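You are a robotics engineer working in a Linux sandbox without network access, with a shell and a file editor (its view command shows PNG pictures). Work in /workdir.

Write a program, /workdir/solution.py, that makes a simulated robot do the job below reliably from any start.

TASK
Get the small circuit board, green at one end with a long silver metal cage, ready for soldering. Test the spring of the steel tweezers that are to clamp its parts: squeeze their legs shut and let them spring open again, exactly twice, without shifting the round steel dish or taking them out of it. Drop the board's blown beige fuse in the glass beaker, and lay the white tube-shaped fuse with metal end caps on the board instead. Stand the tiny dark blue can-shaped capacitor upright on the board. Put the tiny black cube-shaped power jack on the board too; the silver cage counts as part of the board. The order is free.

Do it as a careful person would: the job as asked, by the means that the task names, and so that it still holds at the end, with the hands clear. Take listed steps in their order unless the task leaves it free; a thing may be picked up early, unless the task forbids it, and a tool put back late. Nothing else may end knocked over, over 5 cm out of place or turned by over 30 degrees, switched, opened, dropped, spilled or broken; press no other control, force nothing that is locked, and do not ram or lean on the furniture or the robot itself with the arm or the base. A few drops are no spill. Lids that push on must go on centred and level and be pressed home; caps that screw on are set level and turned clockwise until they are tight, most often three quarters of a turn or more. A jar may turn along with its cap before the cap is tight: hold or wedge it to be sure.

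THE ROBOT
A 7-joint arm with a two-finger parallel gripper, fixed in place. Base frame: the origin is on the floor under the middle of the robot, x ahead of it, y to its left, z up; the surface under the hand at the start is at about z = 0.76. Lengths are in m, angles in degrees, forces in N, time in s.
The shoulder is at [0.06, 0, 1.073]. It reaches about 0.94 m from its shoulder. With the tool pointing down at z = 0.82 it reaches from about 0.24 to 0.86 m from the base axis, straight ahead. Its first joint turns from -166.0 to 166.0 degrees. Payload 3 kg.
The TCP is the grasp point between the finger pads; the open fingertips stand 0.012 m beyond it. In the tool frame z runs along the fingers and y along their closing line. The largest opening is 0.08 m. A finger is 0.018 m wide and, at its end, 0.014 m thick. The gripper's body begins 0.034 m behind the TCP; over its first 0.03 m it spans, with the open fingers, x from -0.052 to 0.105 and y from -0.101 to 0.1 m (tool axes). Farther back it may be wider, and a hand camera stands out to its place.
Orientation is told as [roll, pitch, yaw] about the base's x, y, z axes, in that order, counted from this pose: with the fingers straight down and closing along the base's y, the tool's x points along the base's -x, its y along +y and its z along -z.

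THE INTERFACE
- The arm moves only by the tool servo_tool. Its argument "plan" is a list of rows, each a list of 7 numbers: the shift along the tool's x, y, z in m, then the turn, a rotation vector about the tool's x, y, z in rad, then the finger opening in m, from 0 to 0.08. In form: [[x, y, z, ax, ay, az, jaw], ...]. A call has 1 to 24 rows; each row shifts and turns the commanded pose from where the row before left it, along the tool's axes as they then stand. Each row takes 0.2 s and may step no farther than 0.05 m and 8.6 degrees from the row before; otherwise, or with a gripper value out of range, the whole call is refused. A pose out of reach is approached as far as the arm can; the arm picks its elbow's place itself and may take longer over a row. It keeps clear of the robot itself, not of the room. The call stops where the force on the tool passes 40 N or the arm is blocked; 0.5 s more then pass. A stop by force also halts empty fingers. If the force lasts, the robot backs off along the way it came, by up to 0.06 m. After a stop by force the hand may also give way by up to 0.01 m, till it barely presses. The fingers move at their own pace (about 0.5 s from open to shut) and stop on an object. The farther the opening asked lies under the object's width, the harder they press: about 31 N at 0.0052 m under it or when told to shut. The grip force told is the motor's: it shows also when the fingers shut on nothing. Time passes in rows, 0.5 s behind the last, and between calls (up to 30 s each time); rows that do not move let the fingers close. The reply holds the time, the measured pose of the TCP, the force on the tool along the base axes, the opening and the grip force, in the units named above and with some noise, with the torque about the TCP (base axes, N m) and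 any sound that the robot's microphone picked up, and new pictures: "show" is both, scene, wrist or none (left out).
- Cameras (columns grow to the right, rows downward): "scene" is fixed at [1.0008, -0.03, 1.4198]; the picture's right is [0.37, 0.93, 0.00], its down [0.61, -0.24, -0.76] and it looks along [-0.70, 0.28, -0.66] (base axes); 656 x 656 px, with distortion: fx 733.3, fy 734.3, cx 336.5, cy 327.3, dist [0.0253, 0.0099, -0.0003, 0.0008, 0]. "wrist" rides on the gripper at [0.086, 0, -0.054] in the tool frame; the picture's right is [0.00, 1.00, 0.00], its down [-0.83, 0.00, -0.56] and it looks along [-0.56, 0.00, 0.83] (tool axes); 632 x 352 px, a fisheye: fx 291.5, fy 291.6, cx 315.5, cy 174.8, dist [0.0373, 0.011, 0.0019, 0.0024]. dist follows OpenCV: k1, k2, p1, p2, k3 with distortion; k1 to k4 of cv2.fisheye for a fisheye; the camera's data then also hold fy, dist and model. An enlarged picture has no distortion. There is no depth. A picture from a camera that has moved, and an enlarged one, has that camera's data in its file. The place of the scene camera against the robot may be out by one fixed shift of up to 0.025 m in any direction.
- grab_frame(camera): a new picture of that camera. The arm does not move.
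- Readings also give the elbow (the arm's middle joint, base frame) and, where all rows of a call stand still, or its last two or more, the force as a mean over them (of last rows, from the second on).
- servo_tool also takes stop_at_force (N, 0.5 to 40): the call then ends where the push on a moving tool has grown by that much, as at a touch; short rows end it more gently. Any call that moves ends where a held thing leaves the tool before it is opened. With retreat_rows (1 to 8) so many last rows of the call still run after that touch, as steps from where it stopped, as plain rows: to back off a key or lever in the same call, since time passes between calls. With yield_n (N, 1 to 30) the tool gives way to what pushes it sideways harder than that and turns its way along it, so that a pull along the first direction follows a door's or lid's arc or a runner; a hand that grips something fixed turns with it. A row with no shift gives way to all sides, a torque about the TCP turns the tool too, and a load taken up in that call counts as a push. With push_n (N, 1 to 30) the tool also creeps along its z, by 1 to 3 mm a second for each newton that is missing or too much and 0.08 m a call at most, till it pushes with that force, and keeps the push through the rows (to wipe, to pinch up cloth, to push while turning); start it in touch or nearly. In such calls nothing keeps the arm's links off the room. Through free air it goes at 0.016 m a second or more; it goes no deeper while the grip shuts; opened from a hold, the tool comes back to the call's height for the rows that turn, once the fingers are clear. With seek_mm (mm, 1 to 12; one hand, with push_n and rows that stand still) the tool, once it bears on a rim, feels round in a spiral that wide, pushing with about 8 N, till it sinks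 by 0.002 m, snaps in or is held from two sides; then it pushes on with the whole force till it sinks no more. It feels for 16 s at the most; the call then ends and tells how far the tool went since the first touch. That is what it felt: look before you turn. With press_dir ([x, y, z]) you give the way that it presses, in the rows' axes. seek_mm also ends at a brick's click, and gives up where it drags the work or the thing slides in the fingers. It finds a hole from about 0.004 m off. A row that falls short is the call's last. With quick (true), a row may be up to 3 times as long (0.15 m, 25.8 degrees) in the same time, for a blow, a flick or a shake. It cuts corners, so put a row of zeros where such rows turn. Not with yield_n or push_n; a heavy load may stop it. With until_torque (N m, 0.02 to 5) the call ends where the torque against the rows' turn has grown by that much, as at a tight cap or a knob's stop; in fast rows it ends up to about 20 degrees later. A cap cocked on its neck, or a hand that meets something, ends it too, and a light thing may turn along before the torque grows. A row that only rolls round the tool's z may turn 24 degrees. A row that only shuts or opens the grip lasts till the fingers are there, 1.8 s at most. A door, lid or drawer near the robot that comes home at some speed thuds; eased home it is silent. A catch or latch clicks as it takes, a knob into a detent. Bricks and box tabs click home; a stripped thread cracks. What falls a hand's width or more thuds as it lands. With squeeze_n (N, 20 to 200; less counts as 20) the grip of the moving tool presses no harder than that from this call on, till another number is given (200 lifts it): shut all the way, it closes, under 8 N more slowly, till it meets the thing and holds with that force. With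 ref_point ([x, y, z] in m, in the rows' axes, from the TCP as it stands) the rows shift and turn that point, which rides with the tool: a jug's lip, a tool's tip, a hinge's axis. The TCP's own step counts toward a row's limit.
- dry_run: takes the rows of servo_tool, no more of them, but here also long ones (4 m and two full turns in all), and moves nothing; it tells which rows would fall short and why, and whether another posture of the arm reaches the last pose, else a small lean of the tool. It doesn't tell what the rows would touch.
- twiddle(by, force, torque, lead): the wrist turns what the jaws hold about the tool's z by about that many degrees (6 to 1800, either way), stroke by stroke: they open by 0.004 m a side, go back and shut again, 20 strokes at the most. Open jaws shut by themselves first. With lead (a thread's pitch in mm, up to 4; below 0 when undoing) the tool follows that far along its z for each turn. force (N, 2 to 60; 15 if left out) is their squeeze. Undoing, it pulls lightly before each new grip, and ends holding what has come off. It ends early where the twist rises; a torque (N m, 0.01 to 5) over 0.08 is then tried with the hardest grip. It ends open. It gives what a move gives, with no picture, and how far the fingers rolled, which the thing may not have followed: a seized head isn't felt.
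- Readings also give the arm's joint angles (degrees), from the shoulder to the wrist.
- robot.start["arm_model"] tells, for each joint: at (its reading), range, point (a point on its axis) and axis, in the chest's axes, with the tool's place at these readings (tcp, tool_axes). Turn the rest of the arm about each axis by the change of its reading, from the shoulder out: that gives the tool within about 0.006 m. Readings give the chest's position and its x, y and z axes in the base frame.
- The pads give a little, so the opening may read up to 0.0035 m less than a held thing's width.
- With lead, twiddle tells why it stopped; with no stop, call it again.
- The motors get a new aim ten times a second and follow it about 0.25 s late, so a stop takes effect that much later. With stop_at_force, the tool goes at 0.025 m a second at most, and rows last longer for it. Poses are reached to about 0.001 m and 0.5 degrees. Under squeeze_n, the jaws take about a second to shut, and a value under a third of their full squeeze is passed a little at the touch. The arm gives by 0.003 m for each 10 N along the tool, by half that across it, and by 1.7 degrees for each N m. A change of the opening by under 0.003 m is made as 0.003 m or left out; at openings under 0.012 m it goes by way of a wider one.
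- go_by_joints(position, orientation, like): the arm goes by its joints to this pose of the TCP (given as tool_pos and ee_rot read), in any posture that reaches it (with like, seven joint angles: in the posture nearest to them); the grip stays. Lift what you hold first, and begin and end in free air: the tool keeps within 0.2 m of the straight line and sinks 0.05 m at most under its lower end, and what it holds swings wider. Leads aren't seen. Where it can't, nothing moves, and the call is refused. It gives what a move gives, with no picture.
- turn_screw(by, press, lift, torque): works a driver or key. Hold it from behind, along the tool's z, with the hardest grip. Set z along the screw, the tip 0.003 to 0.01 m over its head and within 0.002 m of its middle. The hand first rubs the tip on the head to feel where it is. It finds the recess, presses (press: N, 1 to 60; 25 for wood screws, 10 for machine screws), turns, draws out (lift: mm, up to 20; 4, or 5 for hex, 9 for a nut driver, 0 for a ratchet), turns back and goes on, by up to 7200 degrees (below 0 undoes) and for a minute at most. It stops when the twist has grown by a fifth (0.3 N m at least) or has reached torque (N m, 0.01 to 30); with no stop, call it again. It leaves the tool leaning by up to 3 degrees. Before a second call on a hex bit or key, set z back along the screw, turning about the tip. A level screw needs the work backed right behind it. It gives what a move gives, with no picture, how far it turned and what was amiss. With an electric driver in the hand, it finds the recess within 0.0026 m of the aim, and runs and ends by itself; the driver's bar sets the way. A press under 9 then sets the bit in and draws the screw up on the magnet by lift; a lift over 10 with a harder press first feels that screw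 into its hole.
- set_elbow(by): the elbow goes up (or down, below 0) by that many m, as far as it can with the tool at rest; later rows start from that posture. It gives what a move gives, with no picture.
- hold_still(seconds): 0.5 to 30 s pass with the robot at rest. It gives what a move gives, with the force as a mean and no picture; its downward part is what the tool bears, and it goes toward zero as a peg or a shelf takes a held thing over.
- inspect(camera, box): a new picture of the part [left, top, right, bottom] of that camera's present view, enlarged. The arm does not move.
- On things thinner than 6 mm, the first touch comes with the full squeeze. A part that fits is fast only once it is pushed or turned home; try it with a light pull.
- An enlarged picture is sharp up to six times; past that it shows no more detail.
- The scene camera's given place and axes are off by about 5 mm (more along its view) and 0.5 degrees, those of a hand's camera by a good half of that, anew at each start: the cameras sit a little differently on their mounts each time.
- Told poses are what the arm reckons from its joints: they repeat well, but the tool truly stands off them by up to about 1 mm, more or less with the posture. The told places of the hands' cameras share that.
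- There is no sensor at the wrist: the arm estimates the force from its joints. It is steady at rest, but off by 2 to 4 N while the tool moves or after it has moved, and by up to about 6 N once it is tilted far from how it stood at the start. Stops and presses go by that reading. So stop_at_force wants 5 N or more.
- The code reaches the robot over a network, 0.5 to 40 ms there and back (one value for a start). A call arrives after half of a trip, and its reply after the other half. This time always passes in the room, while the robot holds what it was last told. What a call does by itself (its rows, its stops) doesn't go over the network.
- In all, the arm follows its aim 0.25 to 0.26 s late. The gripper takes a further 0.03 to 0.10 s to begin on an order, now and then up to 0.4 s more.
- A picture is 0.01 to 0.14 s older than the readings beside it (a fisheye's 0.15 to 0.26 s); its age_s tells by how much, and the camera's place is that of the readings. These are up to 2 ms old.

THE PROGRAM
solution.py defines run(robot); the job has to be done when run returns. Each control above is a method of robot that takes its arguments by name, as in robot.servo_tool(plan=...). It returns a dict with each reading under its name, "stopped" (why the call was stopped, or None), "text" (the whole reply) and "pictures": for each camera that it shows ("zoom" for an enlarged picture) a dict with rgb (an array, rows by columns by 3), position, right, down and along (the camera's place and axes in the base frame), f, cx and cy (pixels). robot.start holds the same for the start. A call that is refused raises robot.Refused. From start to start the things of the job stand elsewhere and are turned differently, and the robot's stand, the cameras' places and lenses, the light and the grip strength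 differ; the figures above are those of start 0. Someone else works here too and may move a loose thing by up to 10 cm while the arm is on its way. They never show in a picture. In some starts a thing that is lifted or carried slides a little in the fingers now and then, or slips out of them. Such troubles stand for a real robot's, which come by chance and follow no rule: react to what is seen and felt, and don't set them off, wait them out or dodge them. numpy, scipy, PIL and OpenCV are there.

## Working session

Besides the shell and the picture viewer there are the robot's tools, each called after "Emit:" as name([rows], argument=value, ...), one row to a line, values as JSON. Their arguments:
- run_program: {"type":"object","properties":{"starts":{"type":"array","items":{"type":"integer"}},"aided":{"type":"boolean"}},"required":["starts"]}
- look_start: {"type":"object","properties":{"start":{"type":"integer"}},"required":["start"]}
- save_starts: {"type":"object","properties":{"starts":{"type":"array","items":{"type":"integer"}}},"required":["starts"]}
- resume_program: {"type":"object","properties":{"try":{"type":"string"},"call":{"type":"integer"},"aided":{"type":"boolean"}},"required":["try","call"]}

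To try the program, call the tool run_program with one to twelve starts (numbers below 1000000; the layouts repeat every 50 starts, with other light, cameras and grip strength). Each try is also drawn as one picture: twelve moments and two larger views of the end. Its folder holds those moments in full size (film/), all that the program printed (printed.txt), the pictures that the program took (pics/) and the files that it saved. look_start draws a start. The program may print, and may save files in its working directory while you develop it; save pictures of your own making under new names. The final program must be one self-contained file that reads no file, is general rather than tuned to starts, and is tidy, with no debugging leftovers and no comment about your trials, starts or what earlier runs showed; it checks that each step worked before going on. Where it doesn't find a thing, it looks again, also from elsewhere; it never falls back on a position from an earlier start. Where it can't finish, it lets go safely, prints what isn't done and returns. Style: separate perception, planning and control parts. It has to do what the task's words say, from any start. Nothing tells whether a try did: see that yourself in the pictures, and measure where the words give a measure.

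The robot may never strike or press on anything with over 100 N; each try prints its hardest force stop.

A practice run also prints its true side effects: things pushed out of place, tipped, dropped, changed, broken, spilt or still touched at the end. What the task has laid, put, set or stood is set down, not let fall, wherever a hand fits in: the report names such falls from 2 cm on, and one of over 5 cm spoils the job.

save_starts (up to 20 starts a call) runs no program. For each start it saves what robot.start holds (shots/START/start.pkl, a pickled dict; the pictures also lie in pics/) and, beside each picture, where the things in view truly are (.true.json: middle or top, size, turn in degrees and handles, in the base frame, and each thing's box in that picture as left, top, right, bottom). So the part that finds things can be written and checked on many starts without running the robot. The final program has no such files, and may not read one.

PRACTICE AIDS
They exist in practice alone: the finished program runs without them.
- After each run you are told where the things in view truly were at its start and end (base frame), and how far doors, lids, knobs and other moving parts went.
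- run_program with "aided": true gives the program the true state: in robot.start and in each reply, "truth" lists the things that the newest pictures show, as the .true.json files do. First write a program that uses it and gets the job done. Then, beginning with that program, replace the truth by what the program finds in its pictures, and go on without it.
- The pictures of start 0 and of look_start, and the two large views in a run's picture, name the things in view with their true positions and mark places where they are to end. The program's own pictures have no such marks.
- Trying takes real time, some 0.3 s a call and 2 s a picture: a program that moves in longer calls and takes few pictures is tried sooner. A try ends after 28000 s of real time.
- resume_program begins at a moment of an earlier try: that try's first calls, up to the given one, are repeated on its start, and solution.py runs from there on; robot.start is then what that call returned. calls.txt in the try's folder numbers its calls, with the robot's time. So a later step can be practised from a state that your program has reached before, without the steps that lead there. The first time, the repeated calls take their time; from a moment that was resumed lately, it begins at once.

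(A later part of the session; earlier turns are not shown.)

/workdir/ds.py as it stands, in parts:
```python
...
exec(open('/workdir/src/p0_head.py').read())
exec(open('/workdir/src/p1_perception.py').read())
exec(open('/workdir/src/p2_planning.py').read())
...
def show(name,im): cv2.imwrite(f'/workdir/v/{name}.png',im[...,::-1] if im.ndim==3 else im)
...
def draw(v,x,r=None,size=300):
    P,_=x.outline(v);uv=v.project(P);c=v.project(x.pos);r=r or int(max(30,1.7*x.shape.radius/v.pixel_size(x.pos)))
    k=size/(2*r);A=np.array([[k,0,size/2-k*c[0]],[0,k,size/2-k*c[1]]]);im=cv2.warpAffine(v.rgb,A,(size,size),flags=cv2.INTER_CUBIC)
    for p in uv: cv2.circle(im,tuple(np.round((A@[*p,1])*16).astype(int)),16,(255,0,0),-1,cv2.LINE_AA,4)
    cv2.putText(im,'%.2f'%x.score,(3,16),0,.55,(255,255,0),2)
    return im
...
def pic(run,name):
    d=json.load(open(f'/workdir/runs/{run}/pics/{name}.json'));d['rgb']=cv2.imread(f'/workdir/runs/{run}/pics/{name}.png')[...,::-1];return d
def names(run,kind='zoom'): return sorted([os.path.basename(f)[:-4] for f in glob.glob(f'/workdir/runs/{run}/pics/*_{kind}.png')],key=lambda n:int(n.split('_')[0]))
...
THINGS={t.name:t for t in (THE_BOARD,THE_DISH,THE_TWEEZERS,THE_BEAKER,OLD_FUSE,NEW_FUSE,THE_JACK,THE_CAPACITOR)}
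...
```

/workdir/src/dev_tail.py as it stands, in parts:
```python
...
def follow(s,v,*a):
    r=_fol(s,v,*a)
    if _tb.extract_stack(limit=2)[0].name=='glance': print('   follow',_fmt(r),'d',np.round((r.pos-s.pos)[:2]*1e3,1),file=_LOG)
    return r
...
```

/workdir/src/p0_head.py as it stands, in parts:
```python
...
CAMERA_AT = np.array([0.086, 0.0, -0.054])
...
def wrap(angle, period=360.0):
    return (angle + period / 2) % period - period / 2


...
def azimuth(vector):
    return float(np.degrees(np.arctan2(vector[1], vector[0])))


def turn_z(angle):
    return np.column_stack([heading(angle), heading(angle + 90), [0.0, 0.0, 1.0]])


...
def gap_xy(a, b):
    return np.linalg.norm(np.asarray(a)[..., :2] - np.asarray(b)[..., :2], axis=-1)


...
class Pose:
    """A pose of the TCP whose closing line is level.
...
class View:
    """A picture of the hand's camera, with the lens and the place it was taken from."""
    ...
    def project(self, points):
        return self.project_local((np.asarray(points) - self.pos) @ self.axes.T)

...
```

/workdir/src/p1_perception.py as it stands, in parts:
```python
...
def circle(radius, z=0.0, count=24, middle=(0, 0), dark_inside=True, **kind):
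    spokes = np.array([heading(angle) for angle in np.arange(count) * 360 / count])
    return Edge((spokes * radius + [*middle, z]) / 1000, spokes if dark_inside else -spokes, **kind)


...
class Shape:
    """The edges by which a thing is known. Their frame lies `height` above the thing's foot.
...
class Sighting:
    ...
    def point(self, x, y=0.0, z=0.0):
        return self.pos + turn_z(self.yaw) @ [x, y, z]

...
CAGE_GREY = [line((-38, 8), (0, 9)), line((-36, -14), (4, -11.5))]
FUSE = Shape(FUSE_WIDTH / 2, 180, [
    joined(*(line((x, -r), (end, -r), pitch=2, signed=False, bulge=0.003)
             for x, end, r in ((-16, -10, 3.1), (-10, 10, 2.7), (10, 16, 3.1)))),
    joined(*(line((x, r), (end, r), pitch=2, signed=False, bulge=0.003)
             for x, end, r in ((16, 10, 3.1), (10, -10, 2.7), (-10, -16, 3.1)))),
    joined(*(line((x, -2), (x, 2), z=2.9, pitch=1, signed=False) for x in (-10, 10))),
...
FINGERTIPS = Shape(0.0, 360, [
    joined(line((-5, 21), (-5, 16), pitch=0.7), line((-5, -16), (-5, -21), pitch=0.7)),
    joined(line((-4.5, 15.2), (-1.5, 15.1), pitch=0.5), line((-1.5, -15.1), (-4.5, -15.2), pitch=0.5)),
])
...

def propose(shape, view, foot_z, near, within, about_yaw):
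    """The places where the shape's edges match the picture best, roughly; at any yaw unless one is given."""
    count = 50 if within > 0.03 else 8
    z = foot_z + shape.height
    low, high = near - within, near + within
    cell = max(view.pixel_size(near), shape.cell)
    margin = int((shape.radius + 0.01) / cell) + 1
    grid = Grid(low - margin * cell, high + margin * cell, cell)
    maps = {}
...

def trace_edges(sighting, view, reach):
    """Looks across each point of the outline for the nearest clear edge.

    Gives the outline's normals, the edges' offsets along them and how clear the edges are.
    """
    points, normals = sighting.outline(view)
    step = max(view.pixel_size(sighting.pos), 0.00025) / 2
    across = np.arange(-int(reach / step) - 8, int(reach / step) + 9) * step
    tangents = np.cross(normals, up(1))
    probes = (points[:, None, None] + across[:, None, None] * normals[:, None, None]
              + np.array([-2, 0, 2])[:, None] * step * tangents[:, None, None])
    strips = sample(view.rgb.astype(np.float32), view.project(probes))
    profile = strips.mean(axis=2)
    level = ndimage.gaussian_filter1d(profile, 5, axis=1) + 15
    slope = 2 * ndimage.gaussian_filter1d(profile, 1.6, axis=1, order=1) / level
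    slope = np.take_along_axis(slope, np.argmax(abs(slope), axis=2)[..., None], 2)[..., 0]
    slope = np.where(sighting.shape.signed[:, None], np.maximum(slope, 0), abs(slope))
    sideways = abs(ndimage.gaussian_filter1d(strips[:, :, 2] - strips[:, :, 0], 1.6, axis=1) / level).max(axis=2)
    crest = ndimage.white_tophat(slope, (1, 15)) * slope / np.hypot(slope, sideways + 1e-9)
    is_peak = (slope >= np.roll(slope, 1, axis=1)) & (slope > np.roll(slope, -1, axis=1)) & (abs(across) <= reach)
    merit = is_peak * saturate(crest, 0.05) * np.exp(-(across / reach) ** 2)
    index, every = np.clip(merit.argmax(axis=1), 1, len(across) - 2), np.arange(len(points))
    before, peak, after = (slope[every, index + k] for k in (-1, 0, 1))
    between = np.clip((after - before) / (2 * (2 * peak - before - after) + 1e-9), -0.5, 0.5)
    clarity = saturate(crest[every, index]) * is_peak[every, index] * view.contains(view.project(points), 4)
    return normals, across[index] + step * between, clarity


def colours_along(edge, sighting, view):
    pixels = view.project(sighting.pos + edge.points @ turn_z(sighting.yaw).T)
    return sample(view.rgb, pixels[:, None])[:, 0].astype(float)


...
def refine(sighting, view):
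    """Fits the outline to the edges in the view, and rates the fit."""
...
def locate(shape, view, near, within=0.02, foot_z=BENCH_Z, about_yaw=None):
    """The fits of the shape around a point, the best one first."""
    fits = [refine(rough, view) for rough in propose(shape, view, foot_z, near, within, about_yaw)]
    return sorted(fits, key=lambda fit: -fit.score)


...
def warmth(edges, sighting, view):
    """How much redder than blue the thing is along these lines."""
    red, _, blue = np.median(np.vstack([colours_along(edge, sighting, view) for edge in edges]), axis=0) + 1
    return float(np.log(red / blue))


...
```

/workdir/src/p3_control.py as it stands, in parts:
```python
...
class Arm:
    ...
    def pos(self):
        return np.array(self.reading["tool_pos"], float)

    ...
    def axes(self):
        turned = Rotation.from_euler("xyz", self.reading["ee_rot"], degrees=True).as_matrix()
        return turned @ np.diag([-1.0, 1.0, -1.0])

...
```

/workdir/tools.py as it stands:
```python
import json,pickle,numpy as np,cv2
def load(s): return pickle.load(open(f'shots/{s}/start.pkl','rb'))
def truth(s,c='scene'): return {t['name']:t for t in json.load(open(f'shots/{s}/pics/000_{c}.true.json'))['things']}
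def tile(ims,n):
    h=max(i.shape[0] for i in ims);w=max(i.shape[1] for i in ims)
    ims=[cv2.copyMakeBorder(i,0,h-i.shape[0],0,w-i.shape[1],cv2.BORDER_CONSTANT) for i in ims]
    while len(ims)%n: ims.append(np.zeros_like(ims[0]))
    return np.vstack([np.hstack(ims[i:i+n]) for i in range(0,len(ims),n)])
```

Emit:
run_program(starts=[15,2,3,4,10,13])

```text
start 15: the program ran to its end; ended at 584 s after 293 calls; force stops 0; side effects: none; picture: runs/011_start15/film.png
truly, at the start (base frame, m): tweezers leg middle [0.75, 0.091, 0.778], turned to -0.0 degrees (shut 0.0, open 5.0); beige ceramic fuse middle [0.537, 0.34, 0.769], turned -45.0 degrees; small glass beaker middle [0.33, 0.277, 0.788], turned -14.0 degrees; blue capacitor middle [0.643, 0.326, 0.77], turned 121.0 degrees; card slot board middle [0.551, 0.326, 0.763], turned -45.0 degrees; white ceramic fuse middle [0.828, 0.357, 0.763], turned -153.0 degrees; spare power jack middle [0.6, 0.174, 0.765], turned 81.0 degrees; coin cell middle [0.523, 0.467, 0.762], turned -45.0 degrees; blue penlight cell middle [0.593, 0.453, 0.767], turned 35.0 degrees; grey penlight cell middle [0.643, 0.404, 0.767], turned 49.0 degrees; spare processor chip middle [0.537, 0.517, 0.762], turned -39.0 degrees
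truly, at the end (base frame, m): tweezers leg middle [0.75, 0.091, 0.778], turned to -0.0 degrees (shut 0.0, open 5.0); beige ceramic fuse middle [0.336, 0.275, 0.772], turned 60.0 degrees; small glass beaker middle [0.33, 0.277, 0.788], turned -14.0 degrees; blue capacitor middle [0.551, 0.324, 0.776], turned 51.0 degrees; card slot board middle [0.551, 0.327, 0.763], turned -45.0 degrees; white ceramic fuse middle [0.534, 0.339, 0.769], turned 133.0 degrees; spare power jack middle [0.511, 0.357, 0.771], turned -135.0 degrees; coin cell middle [0.523, 0.467, 0.762], turned -45.0 degrees
truly, parts that move: tweezers leg turns from 0 (shut) to 5 (open) degrees: -0 at the start, -0 to 5.3 on the way, -0 at the end; multimeter dial turns from 0 (shut) to 144 (open) degrees: 0 at the start, 0 to 0 on the way, 0 at the end; brush slider slides from 0 (shut) to 19 (open) mm: 0 at the start, 0 to 0 on the way, 0 at the end; solder station heat knob turns from 0 (shut) to 180 (open) degrees: 0 at the start, 0 to 0 on the way, 0 at the end; supply volts knob turns from 0 (shut) to 270 (open) degrees: 0 at the start, 0 to 0 on the way, 0 at the end; supply current limit knob turns from 0 (shut) to 270 (open) degrees: 0 at the start, 0 to 0 on the way, 0 at the end; supply power switch turns from 0 (shut) to 40 (open) degrees: -0 at the start, -0 to -0 on the way, -0 at the end
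The board is ready for soldering.

start 2: the program ran to its end; ended at 883 s after 430 calls; force stops 0; side effects: none; picture: runs/011_start2/film.png
truly, at the start (base frame, m): tweezers leg middle [0.544, -0.224, 0.778], turned to -0.0 degrees (shut 0.0, open 5.0); beige ceramic fuse middle [0.57, 0.103, 0.769], turned -90.0 degrees; small glass beaker middle [0.375, 0.088, 0.788], turned 83.0 degrees; blue capacitor middle [0.747, -0.134, 0.77], turned 47.0 degrees; card slot board middle [0.57, 0.083, 0.763], turned -90.0 degrees; white ceramic fuse middle [0.816, 0.136, 0.763], turned 105.0 degrees; spare power jack middle [0.448, -0.156, 0.765], turned -46.0 degrees; steel parts dish middle [0.55, -0.237, 0.781], turned -90.0 degrees; steel tweezers middle [0.55, -0.226, 0.778], turned -92.0 degrees
truly, at the end (base frame, m): tweezers leg middle [0.544, -0.224, 0.778], turned to -0.0 degrees (shut 0.0, open 5.0); beige ceramic fuse middle [0.377, 0.087, 0.772], turned -165.0 degrees; small glass beaker middle [0.375, 0.088, 0.788], turned 83.0 degrees; blue capacitor middle [0.568, 0.075, 0.776], turned 148.0 degrees; card slot board middle [0.57, 0.083, 0.763], turned -90.0 degrees; white ceramic fuse middle [0.568, 0.106, 0.769], turned -90.0 degrees; spare power jack middle [0.569, 0.132, 0.771], turned 90.0 degrees; coin cell middle [0.65, 0.203, 0.762], turned -90.0 degrees; grey penlight cell middle [0.69, 0.073, 0.767], turned 4.0 degrees; blue penlight cell middle [0.69, 0.143, 0.767], turned -10.0 degrees
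truly, parts that move: tweezers leg turns from 0 (shut) to 5 (open) degrees: -0 at the start, -0 to 5.3 on the way, -0 at the end; multimeter dial turns from 0 (shut) to 144 (open) degrees: 0 at the start, 0 to 0 on the way, 0 at the end; brush slider slides from 0 (shut) to 19 (open) mm: 0 at the start, 0 to 0 on the way, 0 at the end; solder station heat knob turns from 0 (shut) to 180 (open) degrees: 0 at the start, 0 to 0 on the way, 0 at the end; supply volts knob turns from 0 (shut) to 270 (open) degrees: 0 at the start, 0 to 0 on the way, 0 at the end; supply current limit knob turns from 0 (shut) to 270 (open) degrees: 0 at the start, 0 to 0 on the way, 0 at the end; supply power switch turns from 0 (shut) to 40 (open) degrees: -0 at the start, -0 to -0 on the way, -0 at the end
Trouble in move_part: the arm fell short of its goal
Lost sight of the white fuse; looking again.
The board is ready for soldering.

start 3: the program ran to its end; ended at 589 s after 295 calls; force stops 0; side effects: none; picture: runs/011_start3/film.png
truly, at the start (base frame, m): tweezers leg middle [0.581, 0.189, 0.778], turned to -0.0 degrees (shut 0.0, open 5.0); beige ceramic fuse middle [0.368, 0.438, 0.769], turned -45.0 degrees; small glass beaker middle [0.204, 0.343, 0.788], turned -82.0 degrees; blue capacitor middle [0.614, 0.295, 0.77], turned 66.0 degrees; card slot board middle [0.382, 0.424, 0.763], turned -45.0 degrees; white ceramic fuse middle [0.462, 0.586, 0.763], turned 159.0 degrees; spare power jack middle [0.326, 0.23, 0.765], turned 93.0 degrees; steel tweezers middle [0.586, 0.192, 0.778], turned -47.0 degrees; steel parts dish middle [0.594, 0.184, 0.781], turned -45.0 degrees; power resistor middle [0.643, 0.332, 0.765], turned -35.0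 degrees
truly, at the end (base frame, m): tweezers leg middle [0.581, 0.189, 0.778], turned to -0.0 degrees (shut 0.0, open 5.0); beige ceramic fuse middle [0.196, 0.348, 0.772], turned -121.0 degrees; small glass beaker middle [0.204, 0.343, 0.788], turned -82.0 degrees; blue capacitor middle [0.383, 0.419, 0.776], turned 136.0 degrees; card slot board middle [0.382, 0.424, 0.763], turned -45.0 degrees; white ceramic fuse middle [0.364, 0.437, 0.769], turned -45.0 degrees; spare power jack middle [0.343, 0.458, 0.771], turned -135.0 degrees; coin cell middle [0.354, 0.566, 0.762], turned -45.0 degrees; grey penlight cell middle [0.474, 0.502, 0.767], turned 49.0 degrees; blue penlight cell middle [0.424, 0.552, 0.767], turned 35.0 degrees
truly, parts that move: tweezers leg turns from 0 (shut) to 5 (open) degrees: -0 at the start, -0 to 5.3 on the way, -0 at the end; multimeter dial turns from 0 (shut) to 144 (open) degrees: 0 at the start, 0 to 0 on the way, 0 at the end; solder station heat knob turns from 0 (shut) to 180 (open) degrees: 0 at the start, 0 to 0 on the way, 0 at the end; supply volts knob turns from 0 (shut) to 270 (open) degrees: 0 at the start, 0 to 0 on the way, 0 at the end; supply current limit knob turns from 0 (shut) to 270 (open) degrees: 0 at the start, 0 to 0 on the way, 0 at the end; supply power switch turns from 0 (shut) to 40 (open) degrees: -0 at the start, -0 to -0 on the way, -0 at the end
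The board is ready for soldering.

start 4: the program ran to its end; ended at 592 s after 291 calls; force stops 0; side effects: none; picture: runs/011_start4/film.png
truly, at the start (base frame, m): tweezers leg middle [0.69, 0.08, 0.778], turned to -0.0 degrees (shut 0.0, open 5.0); beige ceramic fuse middle [0.477, 0.33, 0.769], turned -45.0 degrees; small glass beaker middle [0.326, 0.46, 0.788], turned -152.0 degrees; blue capacitor middle [0.627, 0.35, 0.77], turned 123.0 degrees; card slot board middle [0.491, 0.315, 0.763], turned -45.0 degrees; white ceramic fuse middle [0.663, 0.414, 0.763], turned -27.0 degrees; spare power jack middle [0.451, 0.209, 0.765], turned -19.0 degrees; coin cell middle [0.462, 0.457, 0.762], turned -45.0 degrees; blue penlight cell middle [0.533, 0.443, 0.767], turned 35.0 degrees; spare processor chip middle [0.477, 0.506, 0.762], turned -39.0 degrees; grey penlight cell middle [0.583, 0.393, 0.767], turned 49.0 degrees; soldering iron cord middle [0.528, 0.599, 0.766]; supply volts knob middle [0.691, 0.472, 0.826], turned to 0.0 degrees (shut 0.0, open 270.0); supply power switch middle [0.679, 0.478, 0.784], turned to -0.0 degrees (shut 0.0, open 40.0); supply current limit knob middle [0.731, 0.433, 0.826], turned to 0.0 degrees (shut 0.0, open 270.0); soldering iron middle [0.636, 0.693, 0.793], turned -135.0 degrees
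truly, at the end (base frame, m): tweezers leg middle [0.69, 0.081, 0.778], turned to -0.0 degrees (shut 0.0, open 5.0); small glass beaker middle [0.326, 0.46, 0.788], turned -152.0 degrees; blue capacitor middle [0.491, 0.311, 0.776], turned 48.0 degrees; card slot board middle [0.491, 0.315, 0.763], turned -45.0 degrees; white ceramic fuse middle [0.471, 0.328, 0.769], turned -50.0 degrees; spare power jack middle [0.453, 0.35, 0.771], turned -135.0 degrees; coin cell middle [0.462, 0.457, 0.762], turned -45.0 degrees; blue penlight cell middle [0.533, 0.443, 0.767], turned 35.0 degrees; grey penlight cell middle [0.583, 0.393, 0.767], turned 49.0 degrees; spare processor chip middle [0.477, 0.506, 0.762], turned -39.0 degrees
truly, parts that move: tweezers leg turns from 0 (shut) to 5 (open) degrees: -0 at the start, -0 to 5.3 on the way, -0 at the end; supply volts knob turns from 0 (shut) to 270 (open) degrees: 0 at the start, 0 to 0 on the way, 0 at the end; supply power switch turns from 0 (shut) to 40 (open) degrees: -0 at the start, -0 to -0 on the way, -0 at the end; supply current limit knob turns from 0 (shut) to 270 (open) degrees: 0 at the start, 0 to 0 on the way, 0 at the end; multimeter dial turns from 0 (shut) to 144 (open) degrees: 0 at the start, 0 to 0 on the way, 0 at the end; solder station heat knob turns from 0 (shut) to 180 (open) degrees: 0 at the start, 0 to 0 on the way, 0 at the end; top left parts cabinet drawer slides from 0 (shut) to 125 (open) mm: 0 at the start, 0 to 0 on the way, 0 at the end
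The board is ready for soldering.

start 10: the program ran to its end; ended at 593 s after 295 calls; force stops 0; side effects: none; picture: runs/011_start10/film.png
truly, at the start (base frame, m): tweezers leg middle [0.544, -0.372, 0.778], turned to -0.0 degrees (shut 0.0, open 5.0); beige ceramic fuse middle [0.57, -0.045, 0.769], turned -90.0 degrees; small glass beaker middle [0.602, 0.153, 0.788], turned -105.0 degrees; blue capacitor middle [0.787, -0.387, 0.77], turned 122.0 degrees; card slot board middle [0.57, -0.065, 0.763], turned -90.0 degrees; white ceramic fuse middle [0.781, -0.323, 0.763], turned 116.0 degrees; spare power jack middle [0.599, -0.245, 0.765], turned -148.0 degrees; steel tweezers middle [0.55, -0.374, 0.778], turned -92.0 degrees; steel parts dish middle [0.55, -0.385, 0.781], turned -90.0 degrees
truly, at the end (base frame, m): tweezers leg middle [0.544, -0.372, 0.778], turned to -0.0 degrees (shut 0.0, open 5.0); small glass beaker middle [0.602, 0.153, 0.788], turned -105.0 degrees; blue capacitor middle [0.567, -0.067, 0.776], turned 16.0 degrees; card slot board middle [0.57, -0.065, 0.763], turned -90.0 degrees; white ceramic fuse middle [0.566, -0.043, 0.769], turned 95.0 degrees; spare power jack middle [0.567, -0.014, 0.771], turned 90.0 degrees; coin cell middle [0.65, 0.055, 0.762], turned -90.0 degrees; blue penlight cell middle [0.69, -0.005, 0.767], turned -10.0 degrees; grey penlight cell middle [0.69, -0.075, 0.767], turned 4.0 degrees; spare processor chip middle [0.695, 0.08, 0.762], turned -84.0 degrees
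truly, parts that move: tweezers leg turns from 0 (shut) to 5 (open) degrees: -0 at the start, -0 to 5.3 on the way, -0 at the end; multimeter dial turns from 0 (shut) to 144 (open) degrees: 0 at the start, 0 to 0 on the way, 0 at the end; solder station heat knob turns from 0 (shut) to 180 (open) degrees: 0 at the start, 0 to 0 on the way, 0 at the end; supply volts knob turns from 0 (shut) to 270 (open) degrees: 0 at the start, 0 to 0 on the way, 0 at the end; supply current limit knob turns from 0 (shut) to 270 (open) degrees: 0 at the start, 0 to 0 on the way, 0 at the end; supply power switch turns from 0 (shut) to 40 (open) degrees: -0 at the start, -0 to -0 on the way, -0 at the end; top left parts cabinet drawer slides from 0 (shut) to 125 (open) mm: 0 at the start, 0 to 0 on the way, 0 at the end; middle left parts cabinet drawer slides from 0 (shut) to 125 (open) mm: 0 at the start, 0 to 0 on the way, 0 at the end
The board is ready for soldering.

start 13: the program ran to its end; ended at 565 s after 294 calls; force stops 0; side effects: none; picture: runs/011_start13/film.png
truly, at the start (base frame, m): tweezers leg middle [0.551, 0.219, 0.778], turned to -0.0 degrees (shut 0.0, open 5.0); beige ceramic fuse middle [0.338, 0.468, 0.769], turned -45.0 degrees; small glass beaker middle [0.19, 0.447, 0.788], turned -45.0 degrees; blue capacitor middle [0.666, 0.345, 0.77], turned 46.0 degrees; card slot board middle [0.352, 0.454, 0.763], turned -45.0 degrees; white ceramic fuse middle [0.572, 0.418, 0.763], turned 60.0 degrees; spare power jack middle [0.262, 0.367, 0.765], turned -1.0 degrees; steel parts dish middle [0.564, 0.214, 0.781], turned -45.0 degrees; steel tweezers middle [0.557, 0.221, 0.778], turned -47.0 degrees
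truly, at the end (base frame, m): tweezers leg middle [0.551, 0.219, 0.778], turned to -0.0 degrees (shut 0.0, open 5.0); beige ceramic fuse middle [0.191, 0.447, 0.772], turned -121.0 degrees; small glass beaker middle [0.19, 0.447, 0.788], turned -45.0 degrees; blue capacitor middle [0.356, 0.447, 0.776], turned 156.0 degrees; card slot board middle [0.352, 0.454, 0.763], turned -45.0 degrees; white ceramic fuse middle [0.335, 0.468, 0.769], turned 135.0 degrees; spare power jack middle [0.314, 0.488, 0.771], turned -120.0 degrees; coin cell middle [0.324, 0.595, 0.762], turned -45.0 degrees; grey penlight cell middle [0.444, 0.532, 0.767], turned 49.0 degrees; blue penlight cell middle [0.395, 0.581, 0.767], turned 35.0 degrees
truly, parts that move: tweezers leg turns from 0 (shut) to 5 (open) degrees: -0 at the start, -0 to 5.3 on the way, -0 at the end; supply volts knob turns from 0 (shut) to 270 (open) degrees: 0 at the start, 0 to 0 on the way, 0 at the end; supply current limit knob turns from 0 (shut) to 270 (open) degrees: 0 at the start, 0 to 0 on the way, 0 at the end; supply power switch turns from 0 (shut) to 40 (open) degrees: -0 at the start, -0 to -0 on the way, -0 at the end; multimeter dial turns from 0 (shut) to 144 (open) degrees: 0 at the start, 0 to 0 on the way, 0 at the end; solder station heat knob turns from 0 (shut) to 180 (open) degrees: 0 at the start, 0 to 0 on the way, 0 at the end
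The board is ready for soldering.
```

```bash
cd /workdir; cat > stats.py <<'EOF'
import sys,re,glob,collections,numpy as np
F=collections.defaultdict(list)
for f in sum([glob.glob(f'runs/{a}_start*/log.txt') for a in sys.argv[1:]],[]):
    buf=[];L=open(f).read().split('\n')
    for l in L:
        m=re.match(r'\s+follow .*sc ([\d.-]+)\) d \[\s*(\S+)\s+(\S+)\s*\]',l)
        if m: buf.append((float(m[1]),np.hypot(float(m[2]),float(m[3]))))
        m=re.match(r'\d+ approach (.*?) \. ->',l)
        if m:
            n=3 if m[1] in('board','beaker') else 2
            for i,b in enumerate(buf[-n:]): F[m[1],i].append(b)
            buf=[]
        m=re.match(r'\d+ scan (.*?) \[.*sc ([\d.]+)',l)
        if m: F['scan '+m[1],0].append((float(m[2]),0))
        m=re.match(r'\s+recognise (.*?) S.*sc ([\d.]+)',l)
        if m: F['rec '+m[1],0].append((float(m[2]),0))
        m=re.match(r'\d+ plan_grasps (.*?) \. -> \[M.*?cost ([\d.]+)',l)
        if m: F['graspcost',0].append((float(m[2]),0))
    print(f.split('/')[1],[l for l in L if l.startswith('real')],sum('-> None' in l and ' scan ' in l for l in L),'failed scans',[l[8:] for l in L if l.startswith('fingers')][0])
for k in sorted(F):
    a=np.array(F[k]);print(k,len(a),'score low',np.sort(a[:,0])[:4],'max',a[:,0].max(),'shift max %.1f'%a[:,1].max())
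EOF
python stats.py 011; grep -n -B8 -A14 "RAISED" runs/011_start2/log.txt | cut -c1-220 | head -50
```

```text
011_start15 ['real 820 cpu 210 calls 293'] 0 failed scans [(0.87, [-6.3, 0.0]), (0.82, [-5.5, -0.1]), (0.81, [-5.9, -0.6]), (0.88, [-6.0, -0.6])]
011_start3 ['real 844 cpu 212 calls 295'] 0 failed scans [(0.66, [9.8, -3.6]), (0.64, [10.0, -0.3]), (0.9, [10.0, -0.3]), (0.74, [-0.1, -4.0])]
011_start13 ['real 803 cpu 197 calls 294'] 0 failed scans [(0.82, [0.6, -2.0]), (0.94, [1.3, -3.3]), (0.94, [1.0, -3.9]), (0.93, [0.9, -2.9])]
011_start4 ['real 852 cpu 226 calls 291'] 0 failed scans [(0.91, [1.8, -1.4]), (0.76, [1.6, -1.3]), (0.97, [1.1, -1.6]), (0.71, [1.2, -2.0])]
011_start10 ['real 841 cpu 213 calls 295'] 0 failed scans [(0.76, [-3.2, 3.0]), (0.85, [-6.2, 1.9]), (0.86, [-6.8, 2.2]), (0.85, [-6.8, 2.8])]
011_start2 ['real 1123 cpu 347 calls 430'] 7 failed scans [(1.0, [0.3, 0.7]), (0.81, [0.4, -0.2]), (0.97, [-0.3, -0.1]), (0.71, [0.3, 0.5])]
('beaker', 0) 6 score low [0.66 0.69 0.7  0.71] max 0.82 shift max 0.7
('beaker', 1) 6 score low [0.59 0.59 0.64 0.68] max 0.84 shift max 0.8
('beaker', 2) 6 score low [0.48 0.52 0.55 0.57] max 0.67 shift max 0.7
('beige fuse', 0) 6 score low [0.74 0.79 0.79 0.79] max 0.85 shift max 0.6
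('beige fuse', 1) 6 score low [0.72 0.76 0.78 0.8 ] max 0.83 shift max 0.6
('board', 0) 18 score low [0.86 0.87 0.87 0.88] max 1.0 shift max 2.1
('board', 1) 18 score low [0.74 0.8  0.81 0.81] max 1.0 shift max 0.6
('board', 2) 18 score low [0.37 0.37 0.41 0.5 ] max 0.98 shift max 3.4
('capacitor', 0) 6 score low [0.78 0.87 0.88 0.88] max 0.9 shift max 1.0
('capacitor', 1) 6 score low [0.76 0.77 0.78 0.8 ] max 0.82 shift max 0.9
('graspcost', 0) 25 score low [0.   0.   0.01 0.01] max 10.96 shift max 0.0
('power jack', 0) 6 score low [0.79 0.83 0.84 0.91] max 0.98 shift max 0.8
('power jack', 1) 6 score low [0.7  0.75 0.75 0.78] max 0.87 shift max 0.7
('rec beige fuse', 0) 13 score low [0.   0.22 0.3  0.32] max 0.92 shift max 0.0
('rec capacitor', 0) 6 score low [0.92 0.92 0.96 0.98] max 0.99 shift max 0.0
('rec power jack', 0) 6 score low [0.94 0.97 0.97 0.97] max 0.98 shift max 0.0
('rec white fuse', 0) 7 score low [0.   0.8  0.8  0.81] max 0.87 shift max 0.0
('scan beaker', 0) 12 score low [0.88 0.89 0.89 0.9 ] max 0.95 shift max 0.0
('scan beige fuse', 0) 6 score low [0.7  0.74 0.77 0.81] max 0.84 shift max 0.0
('scan board', 0) 18 score low [0.65 0.79 0.8  0.8 ] max 1.0 shift max 0.0
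('scan capacitor', 0) 6 score low [0.84 0.92 0.93 0.93] max 0.95 shift max 0.0
('scan dish', 0) 6 score low [0.84 0.86 0.92 0.95] max 0.97 shift max 0.0
('scan power jack', 0) 6 score low [0.96 0.99 0.99 0.99] max 1.0 shift max 0.0
('scan tweezers', 0) 6 score low [0.73 0.76 0.81 0.84] max 0.86 shift max 0.0
('scan white fuse', 0) 7 score low [0.79 0.81 0.81 0.83] max 0.91 shift max 0.0
('tweezers', 0) 6 score low [0.84 0.87 0.88 0.88] max 0.9 shift max 6.0
('tweezers', 1) 6 score low [0.85 0.9  0.9  0.92] max 0.94 shift max 5.4
('white fuse', 0) 6 score low [0.76 0.8  0.88 0.89] max 0.92 shift max 1.2
('white fuse', 1) 6 score low [0.77 0.79 0.81 0.87] max 0.92 shift max 0.5
35-   recognise beige fuse S([0.7644 0.1767 0.7632] yaw 103.3 sc 0.32)
36-158 scan beige fuse [0.7647 0.1765 0.7632] 0 -> None
37-   recognise beige fuse S([0.8594 0.3346 0.7632] yaw 164.8 sc 0.52)
38-   recognise beige fuse S([0.8596 0.3347 0.7632] yaw 164.9 sc 0.53)
39-170 scan beige fuse [0.8586 0.3346 0.7632] 0 -> None
40-   recognise beige fuse S([0.6449 0.2024 0.7632] yaw 90.8 sc 0.22)
41-175 scan beige fuse [0.6466 0.2067 0.7632] 0 -> None
42-219 hints beige fuse [., .] -> [[0.8601 0.3343 0.7632], [0.3481 0.5033 0.7632]]
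43:221 scan RAISED Setback('the arm fell short of its goal')
44-221 recover -> None
45-233 scan beige fuse [0.5702 0.1035 0.766 ] 0 -> S([0.5704 0.1027 0.7692] yaw 89.3 sc 0.74)
46-233 plan_grasps beige fuse . -> [M([0.5704 0.1027 0.779 ] yaw 89 lean 0 open 0.0204 cost 0.40 90), M([0.5704 0.1027 0.779 ] yaw -91 lean 0 open 0.0204 cost 0.50 90)]
47-235 set_jaws 0.0204 -> 0.0208
48-   follow S([0.5704 0.1028 0.7692] yaw 89.1 sc 0.79) d [0. 0.]
49-   follow S([0.5709 0.1026 0.7692] yaw 89.5 sc 0.83) d [ 0.5 -0.2]
50-240 approach beige fuse . -> M([0.5709 0.1026 0.779 ] yaw 89 lean 0 open 0.0204 cost 0.40 90)
51-241 lower_onto P([0.5709 0.1026 0.779 ] 89 0) -> -0.0006
52-242 set_jaws 0.0000 -> 0.0051
53-243 pick_up beige fuse -> None
54-243 plan_drops H(beige fuse [-0.      0.     -0.0124]) . -> [M([0.3753 0.0876 0.832 ] yaw 15 lean 0 open 0.0163 cost 0.01 ), M([0.3753 0.0876 0.832 ] yaw 0 lean 0 open 0.0163 cost 0.07 )]
55-   follow S([0.3757 0.0875 0.815 ] yaw 0.0 sc 0.76) d [ 0.4 -0.1]
56-   follow S([0.376  0.0875 0.815 ] yaw 0.0 sc 0.68) d [0.3 0.1]
57-   follow S([0.3756 0.087  0.815 ] yaw 0.0 sc 0.58) d [-0.3 -0.5]
```

```bash
cd /workdir && sed -n '24,34p' runs/011_start2/log.txt | cut -c1-200; grep -h calibrate runs/011_*/log.txt | sed 's/.*->//'; cat > t7.py <<'EOF'
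from ds import *
ims=[]
for run in ('011_start3','011_start13'):
  for n in names(run)[13:23]:
    p=pic(run,n);v=View(p)
    if p['cy']>600: continue
    A=Pose(v.pos,azimuth(v.axes[0])-90).axes;tcp=v.pos-A@CAMERA_AT
    s=Sighting(FINGERTIPS,tcp+A[:,2]*.012,azimuth(v.axes[0])-90)
    t=follow(s,v,.016);print(run,n,round(t.score,2),((t.pos-s.pos)@turn_z(s.yaw)*1e3).round(1),round(t.yaw-s.yaw,1));ims.append(draw(v,t,r=300,size=300))
show('a',tile(ims,4))
EOF
python t7.py
```

```text
   follow S([ 0.5498 -0.2337  0.781 ] yaw 269.4 sc 0.84) d [0.2 0.9]
102 hints beaker [., .] -> [[0.3751 0.0876 0.815 ]]
114 scan beaker [0.3751 0.0876 0.815 ] 0 -> S([0.3753 0.0876 0.815 ] yaw 0.0 sc 0.95)
   recognise beige fuse S([0.5702 0.1035 0.766 ] yaw 0.0 sc 0.00)
119 scan beige fuse [0.5702 0.1035 0.766 ] 0 -> None
123 hints beige fuse [., .] -> [[0.7638 0.1765 0.7632]]
   recognise beige fuse S([0.7645 0.1764 0.7632] yaw 106.2 sc 0.30)
128 scan beige fuse [0.7638 0.1765 0.7632] 0 -> None
147 hints beige fuse [., .] -> [[0.8962 0.3245 0.7632], [0.7647 0.1765 0.7632]]
   recognise beige fuse S([0.8963 0.3246 0.7632] yaw 164.3 sc 0.43)
153 scan beige fuse [0.8962 0.3245 0.7632] 0 -> None
 [-0.0011  0.0034 -0.0016 -0.0076 -0.0048 -0.0002]
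 [ 0.0033 -0.0027 -0.0051 -0.0027 -0.005  -0.0027]
 [-0.0003  0.0033 -0.0022 -0.0015  0.0047 -0.0004]
 [-0.0006 -0.001  -0.0016 -0.0027  0.0001  0.0053]
 [ 0.0003 -0.0057  0.0027 -0.0037  0.0081 -0.0055]
 [ 0.0017 -0.0012 -0.0003 -0.0038 -0.0007  0.0016]
011_start3 045_zoom 0.0 [0. 0. 0.] 0.0
011_start3 046_zoom 0.67 [ 9.2 -0.3  0. ] -0.0
011_start3 049_zoom 0.65 [ 9.7 -3.1  0. ] 0.1
011_start3 052_zoom 0.0 [0. 0. 0.] 0.0
011_start3 053_zoom 0.96 [ 9.5 -0.4  0. ] -0.0
011_start3 056_zoom 0.75 [-1.5 -3.6  0. ] 4.1
011_start13 046_zoom 0.0 [0. 0. 0.] 0.0
011_start13 047_zoom 0.77 [ 0.9 -2.1  0. ] -0.4
011_start13 050_zoom 0.85 [-0.4 -3.1  0. ] -0.6
011_start13 053_zoom 0.0 [0. 0. 0.] 0.0
011_start13 054_zoom 0.87 [-0.3 -3.6  0. ] -0.2
011_start13 057_zoom 0.85 [ 1.2 -2.3  0. ] -0.9
```

View /workdir/v/a.png

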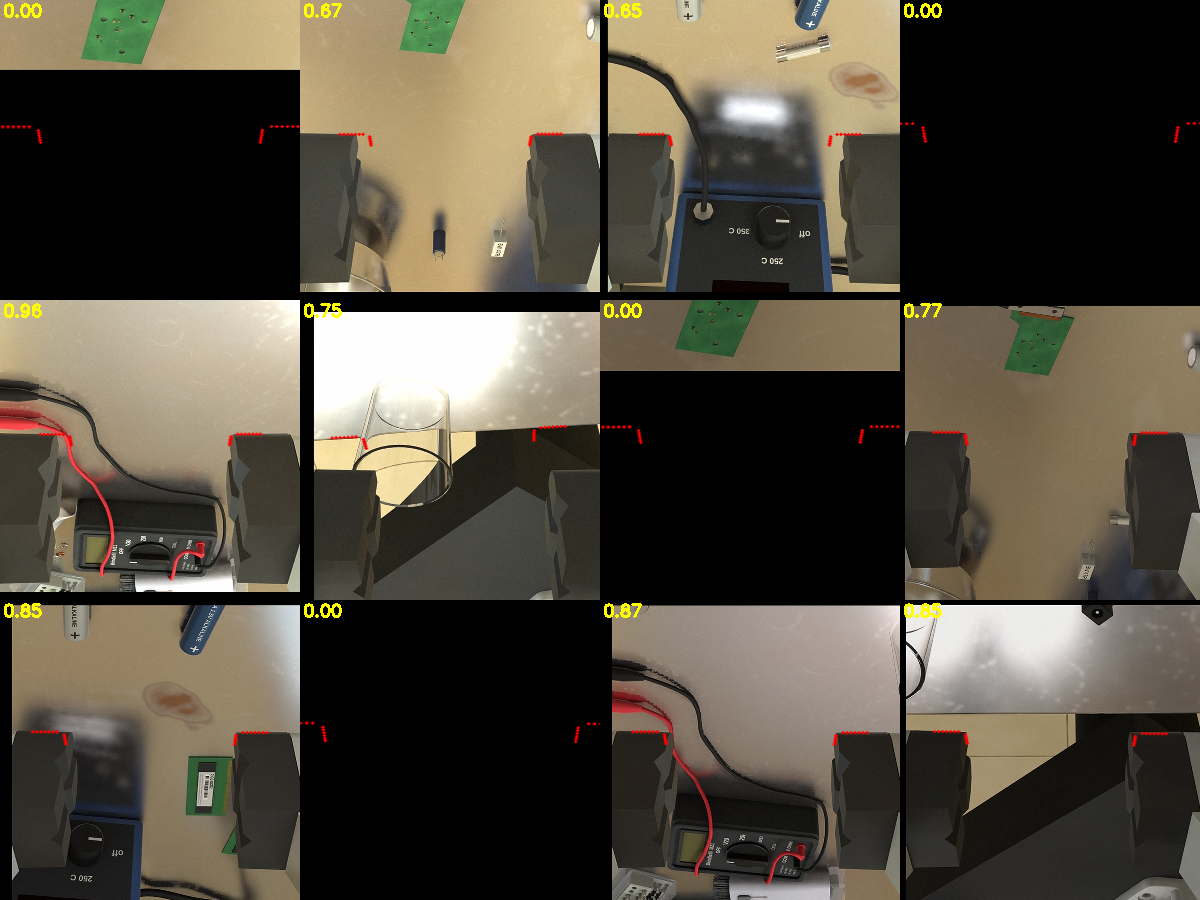

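```bash
cd /workdir && cat >> ds.py <<'EOF'
import re
def runinfo(run):
    L=open(f'/workdir/runs/{run}/log.txt').read();f=lambda s:np.array(s.split(),float)
    mount=f(re.search(r'calibrate .*-> \[(.*)\]',L)[1]);S={}
    for m in re.finditer(r'scan (.*?) \[.*S\(\[(.*?)\] yaw (\S+)',L): S.setdefault(m[1],[]).append(Sighting(THINGS[m[1]].shape,f(m[2]),float(m[3])))
    return mount,S
EOF
cat > t10.py <<'EOF'
from ds import *
import sys
for run in sys.argv[1:]:
    mount,S=runinfo(run);out={'cage':[],'beige':[],'white':[]}
    for n in names(run):
        v=View(pic(run,n),mount)
        if v.pos[2]<.99 or v.pos[2]>1.15: continue
        for k,s,e in (('cage',S['board'][-1],CAGE_GREY),('beige',S['beige fuse'][0],FUSE.plain),('white',S['white fuse'][0],FUSE.plain)):
            c=s.point(-.02) if k=='cage' else s.pos
            if np.linalg.norm(v.project(c)-v.size/2)>(150 if k=='cage' else 40): continue
            x=refine(s,v)
            if x.score>.55: out[k].append((round(warmth(e,x,v),2),int(np.median(np.vstack([colours_along(q,x,v) for q in e]),0).max())))
    print(run)
    for k in out: print('  ',k,' '.join('%.2f/%d'%o for o in out[k][:11]))
EOF
python t10.py 011_start2 011_start3 011_start4 011_start10 011_start13 011_start15 009_start0
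```

```text
011_start2
   cage 0.00/133 0.00/129 0.01/130 -0.02/133 -0.01/138 0.03/129 0.00/125 -0.05/140 -0.05/123 -0.01/130 0.00/133
   beige 0.20/178 0.20/171 0.20/164 0.14/165 0.19/181 0.19/181 0.17/180 0.19/179 0.20/183
   white -0.06/182 -0.08/188 -0.07/197 -0.07/197 -0.07/210
011_start3
   cage 0.26/199 0.27/199 0.27/194 0.24/203 0.27/192 0.30/185 0.27/193 0.22/205 0.22/177 0.27/179 0.28/183
   beige 0.43/254 0.46/246 0.44/254 0.44/237 0.45/239
   white 0.18/254 0.14/255
011_start4
   cage 0.10/109 0.10/107 0.09/106 0.08/108 0.08/109 0.09/118 0.09/107 0.03/116 0.02/100 0.10/105 0.10/108
   beige 0.26/147 0.29/152 0.28/146 0.19/148 0.25/151 0.25/144 0.24/156
   white -0.02/166 -0.03/161 -0.03/154 -0.03/162
011_start10
   cage 0.32/90 0.33/89 0.33/90 0.31/93 0.32/84 0.32/100 0.33/103 0.26/101 0.28/84 0.32/101 0.33/94
   beige 0.52/117 0.53/141 0.48/135 0.54/97 0.51/134 0.51/136 0.51/127 0.51/132
   white 0.24/121 0.24/135 0.24/129 0.24/129
011_start13
   cage 0.24/139 0.25/126 0.26/131 0.22/140 0.24/128 0.29/119 0.24/138 0.19/144 0.19/107 0.24/133 0.25/139
   beige 0.43/169 0.45/161 0.42/184 0.37/173 0.42/174 0.43/169
   white 0.17/200 0.17/193
011_start15
   cage 0.38/121 0.39/120 0.38/118 0.37/126 0.38/130 0.38/120 0.37/124 0.31/141 0.30/117 0.38/119 0.38/120
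   beige 0.54/171 0.56/155 0.55/164 0.52/180 0.57/139 0.54/161 0.54/161 0.54/169 0.55/150
   white 0.27/162 0.26/152 0.27/145 0.27/153
009_start0
   cage 0.14/128 0.16/122 0.15/127 0.12/134 0.14/126 0.17/123 0.14/121 0.08/133 0.09/103 0.14/121 0.16/118
   beige 0.34/167 0.33/161 0.34/162 0.28/173 0.35/122 0.32/163 0.33/182
   white 0.08/171 0.07/169 0.08/188
```

```bash
cd /workdir && cat > t11.py <<'EOF'
from ds import *
run='011_start2';mount,S=runinfo(run);c=np.array([.5702,.1035,.766]);ims=[]
for n in names(run):
    v=View(pic(run,n),mount)
    if np.linalg.norm(v.project(c)-v.size/2)<15 and v.pos[2]>1.1 and 100<int(n[:3])<160:
        L=locate(FUSE,v,c,.025,.766);print(n,[(x.pos.round(4),round(x.yaw),round(x.score,2),round(warmth(FUSE.plain,x,v),2)) for x in L[:3]]);ims.append(draw(v,L[0],r=150,size=450))
show('a',tile(ims,2))
EOF
python t11.py
```

```text
Traceback (most recent call last):
  File "/workdir/t11.py", line 7, in <module>
    show('a',tile(ims,2))
             ~~~~^^^^^^^
  File "/workdir/tools.py", line 5, in tile
    h=max(i.shape[0] for i in ims);w=max(i.shape[1] for i in ims)
ValueError: max() iterable argument is empty
```

View /workdir/v/a.png

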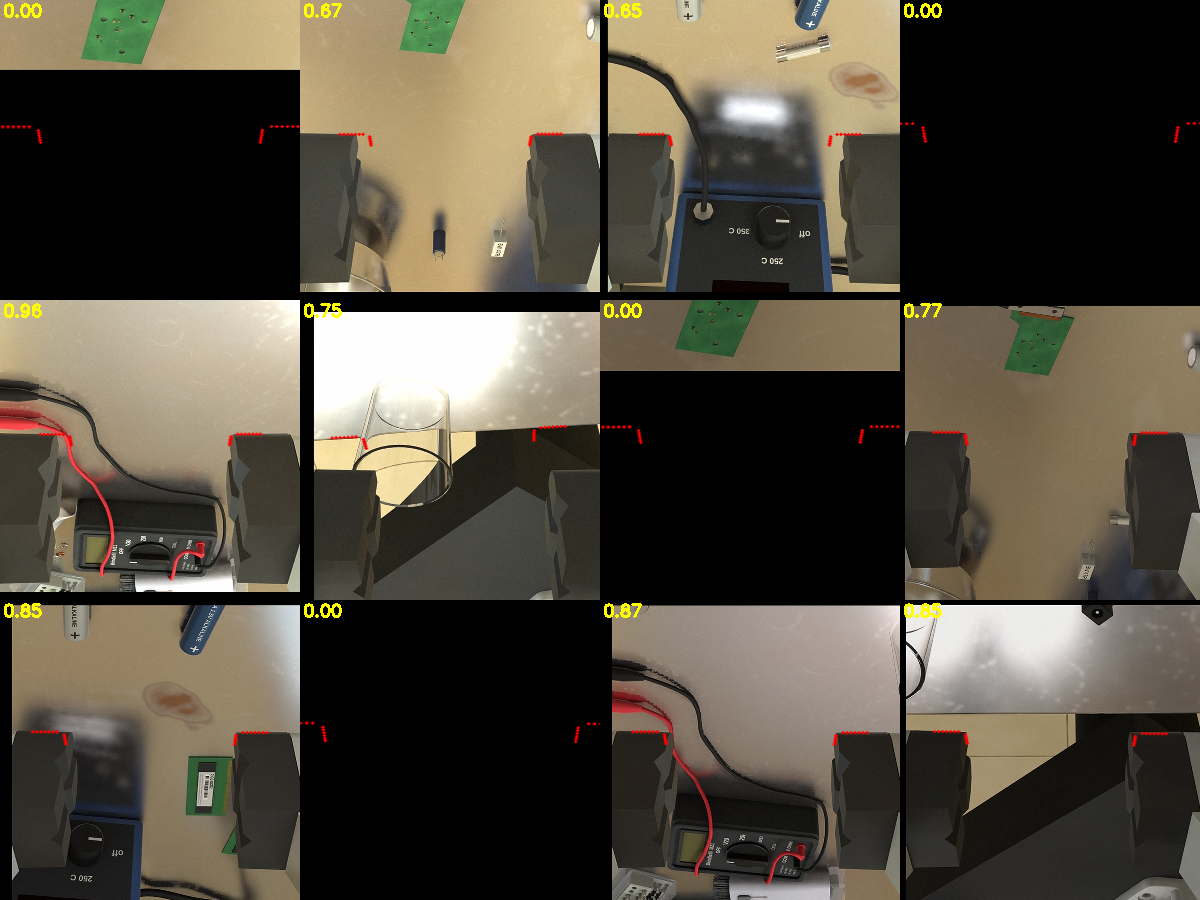

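```bash
cd /workdir && ls runs/011_start2/pics/*zoom.png | xargs -n1 basename | cut -c1-3 | tr '\n' ' '; cat > t11.py <<'EOF'
from ds import *
run='011_start2';mount,S=runinfo(run);c=np.array([.5702,.1035,.766]);ims=[]
for n in names(run):
    v=View(pic(run,n),mount)
    if np.linalg.norm(v.project(c)-v.size/2)<45 and v.pos[2]>1.1 and 100<int(n[:3])<170:
        L=locate(FUSE,v,c,.025,.766);print(n,[(x.pos.round(4),round(x.yaw),round(x.score,2),round(warmth(FUSE.plain,x,v),2)) for x in L[:3]]);ims.append(draw(v,L[0],r=150,size=450))
show('a',tile(ims,2))
EOF
python t11.py
```

```text
003 006 008 011 013 016 018 021 023 026 029 033 036 041 044 045 047 048 051 052 054 055 061 064 068 071 075 078 081 084 089 092 095 099 105 107 121 124 127 130 133 137 140 142 144 147 150 153 155 158 160 162 164 167 169 171 175 178 180 183 185 189 192 195 198 201 204 206 208 210 212 214 217 219 221 223 225 227 230 232 234 236 238 240 243 245 247 249 254 257 260 263 269 271 278 280 283 290 293 296 299 304 307 310 313 315 317 319 322 325 328 335 337 345 347 350 359 362 365 368 373 375 384 386 388 397 400 403 406 411 413 421 423 426 432 435 438 441 444 447 450 453 457 459 461 463 465 467 469 471 137_zoom [(array([0.5578, 0.0846, 0.7692]), 93, 0.5, 0.0), (array([0.5491, 0.1267, 0.7692]), 94, 0.47, -0.18), (array([0.5493, 0.1259, 0.7692]), 92, 0.36, -0.18)]
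140_zoom [(array([0.5572, 0.0865, 0.7692]), 93, 0.29, 0.01), (array([0.5557, 0.1116, 0.7692]), 94, 0.16, 0.01), (array([0.5482, 0.1265, 0.7692]), 82, 0.11, -0.18)]
```

```bash
cd /workdir && cat > t11.py <<'EOF'
from ds import *
import ds,time
src=open('src/p1_perception.py').read();i=src.index('def propose');j=src.index('def trace_edges');exec(src[i:j].replace('else 8','else 80'),ds.__dict__)
ims=[]
for run in '011_start2 011_start3 011_start4 011_start10 011_start13 011_start15 009_start0'.split():
  mount,S=runinfo(run);s=S['beige fuse'][0];o=[]
  for n in names(run):
    v=View(pic(run,n),mount)
    if np.linalg.norm(v.project(s.pos)-v.size/2)<45 and v.pos[2]>1.1 and 100<int(n[:3])<170:
        L=ds.propose(FUSE,v,.766,s.pos,.025,None);k=[i for i,x in enumerate(L) if gap_xy(x.pos,s.pos)<.002 and abs(wrap(x.yaw-s.yaw,180))<10]
        x=refine(s,v);o.append((k[:1],round(x.score,2)))
        if run=='011_start2': ims.append(draw(v,x,r=110,size=450));ims.append(draw(v,replace(x,shape=Shape(0,0,[circle(24,count=4)])),r=110,size=450))
  print(run,o)
show('a',tile(ims[:2],2))
EOF
python t11.py
```

```text
011_start2 [([0], 0.76), ([1], 0.69)]
011_start3 [([1], 0.78), ([0], 0.9)]
011_start4 [([3], 0.68), ([4], 0.7), ([3], 0.68), ([2], 0.69)]
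011_start10 [([0], 0.69), ([0], 0.78), ([4], 0.75), ([0], 0.77)]
011_start13 [([0], 0.83), ([0], 0.88)]
011_start15 [([3], 0.76), ([1], 0.83), ([0], 0.77), ([0], 0.78)]
009_start0 [([0], 0.83), ([0], 0.86), ([2], 0.75)]
```

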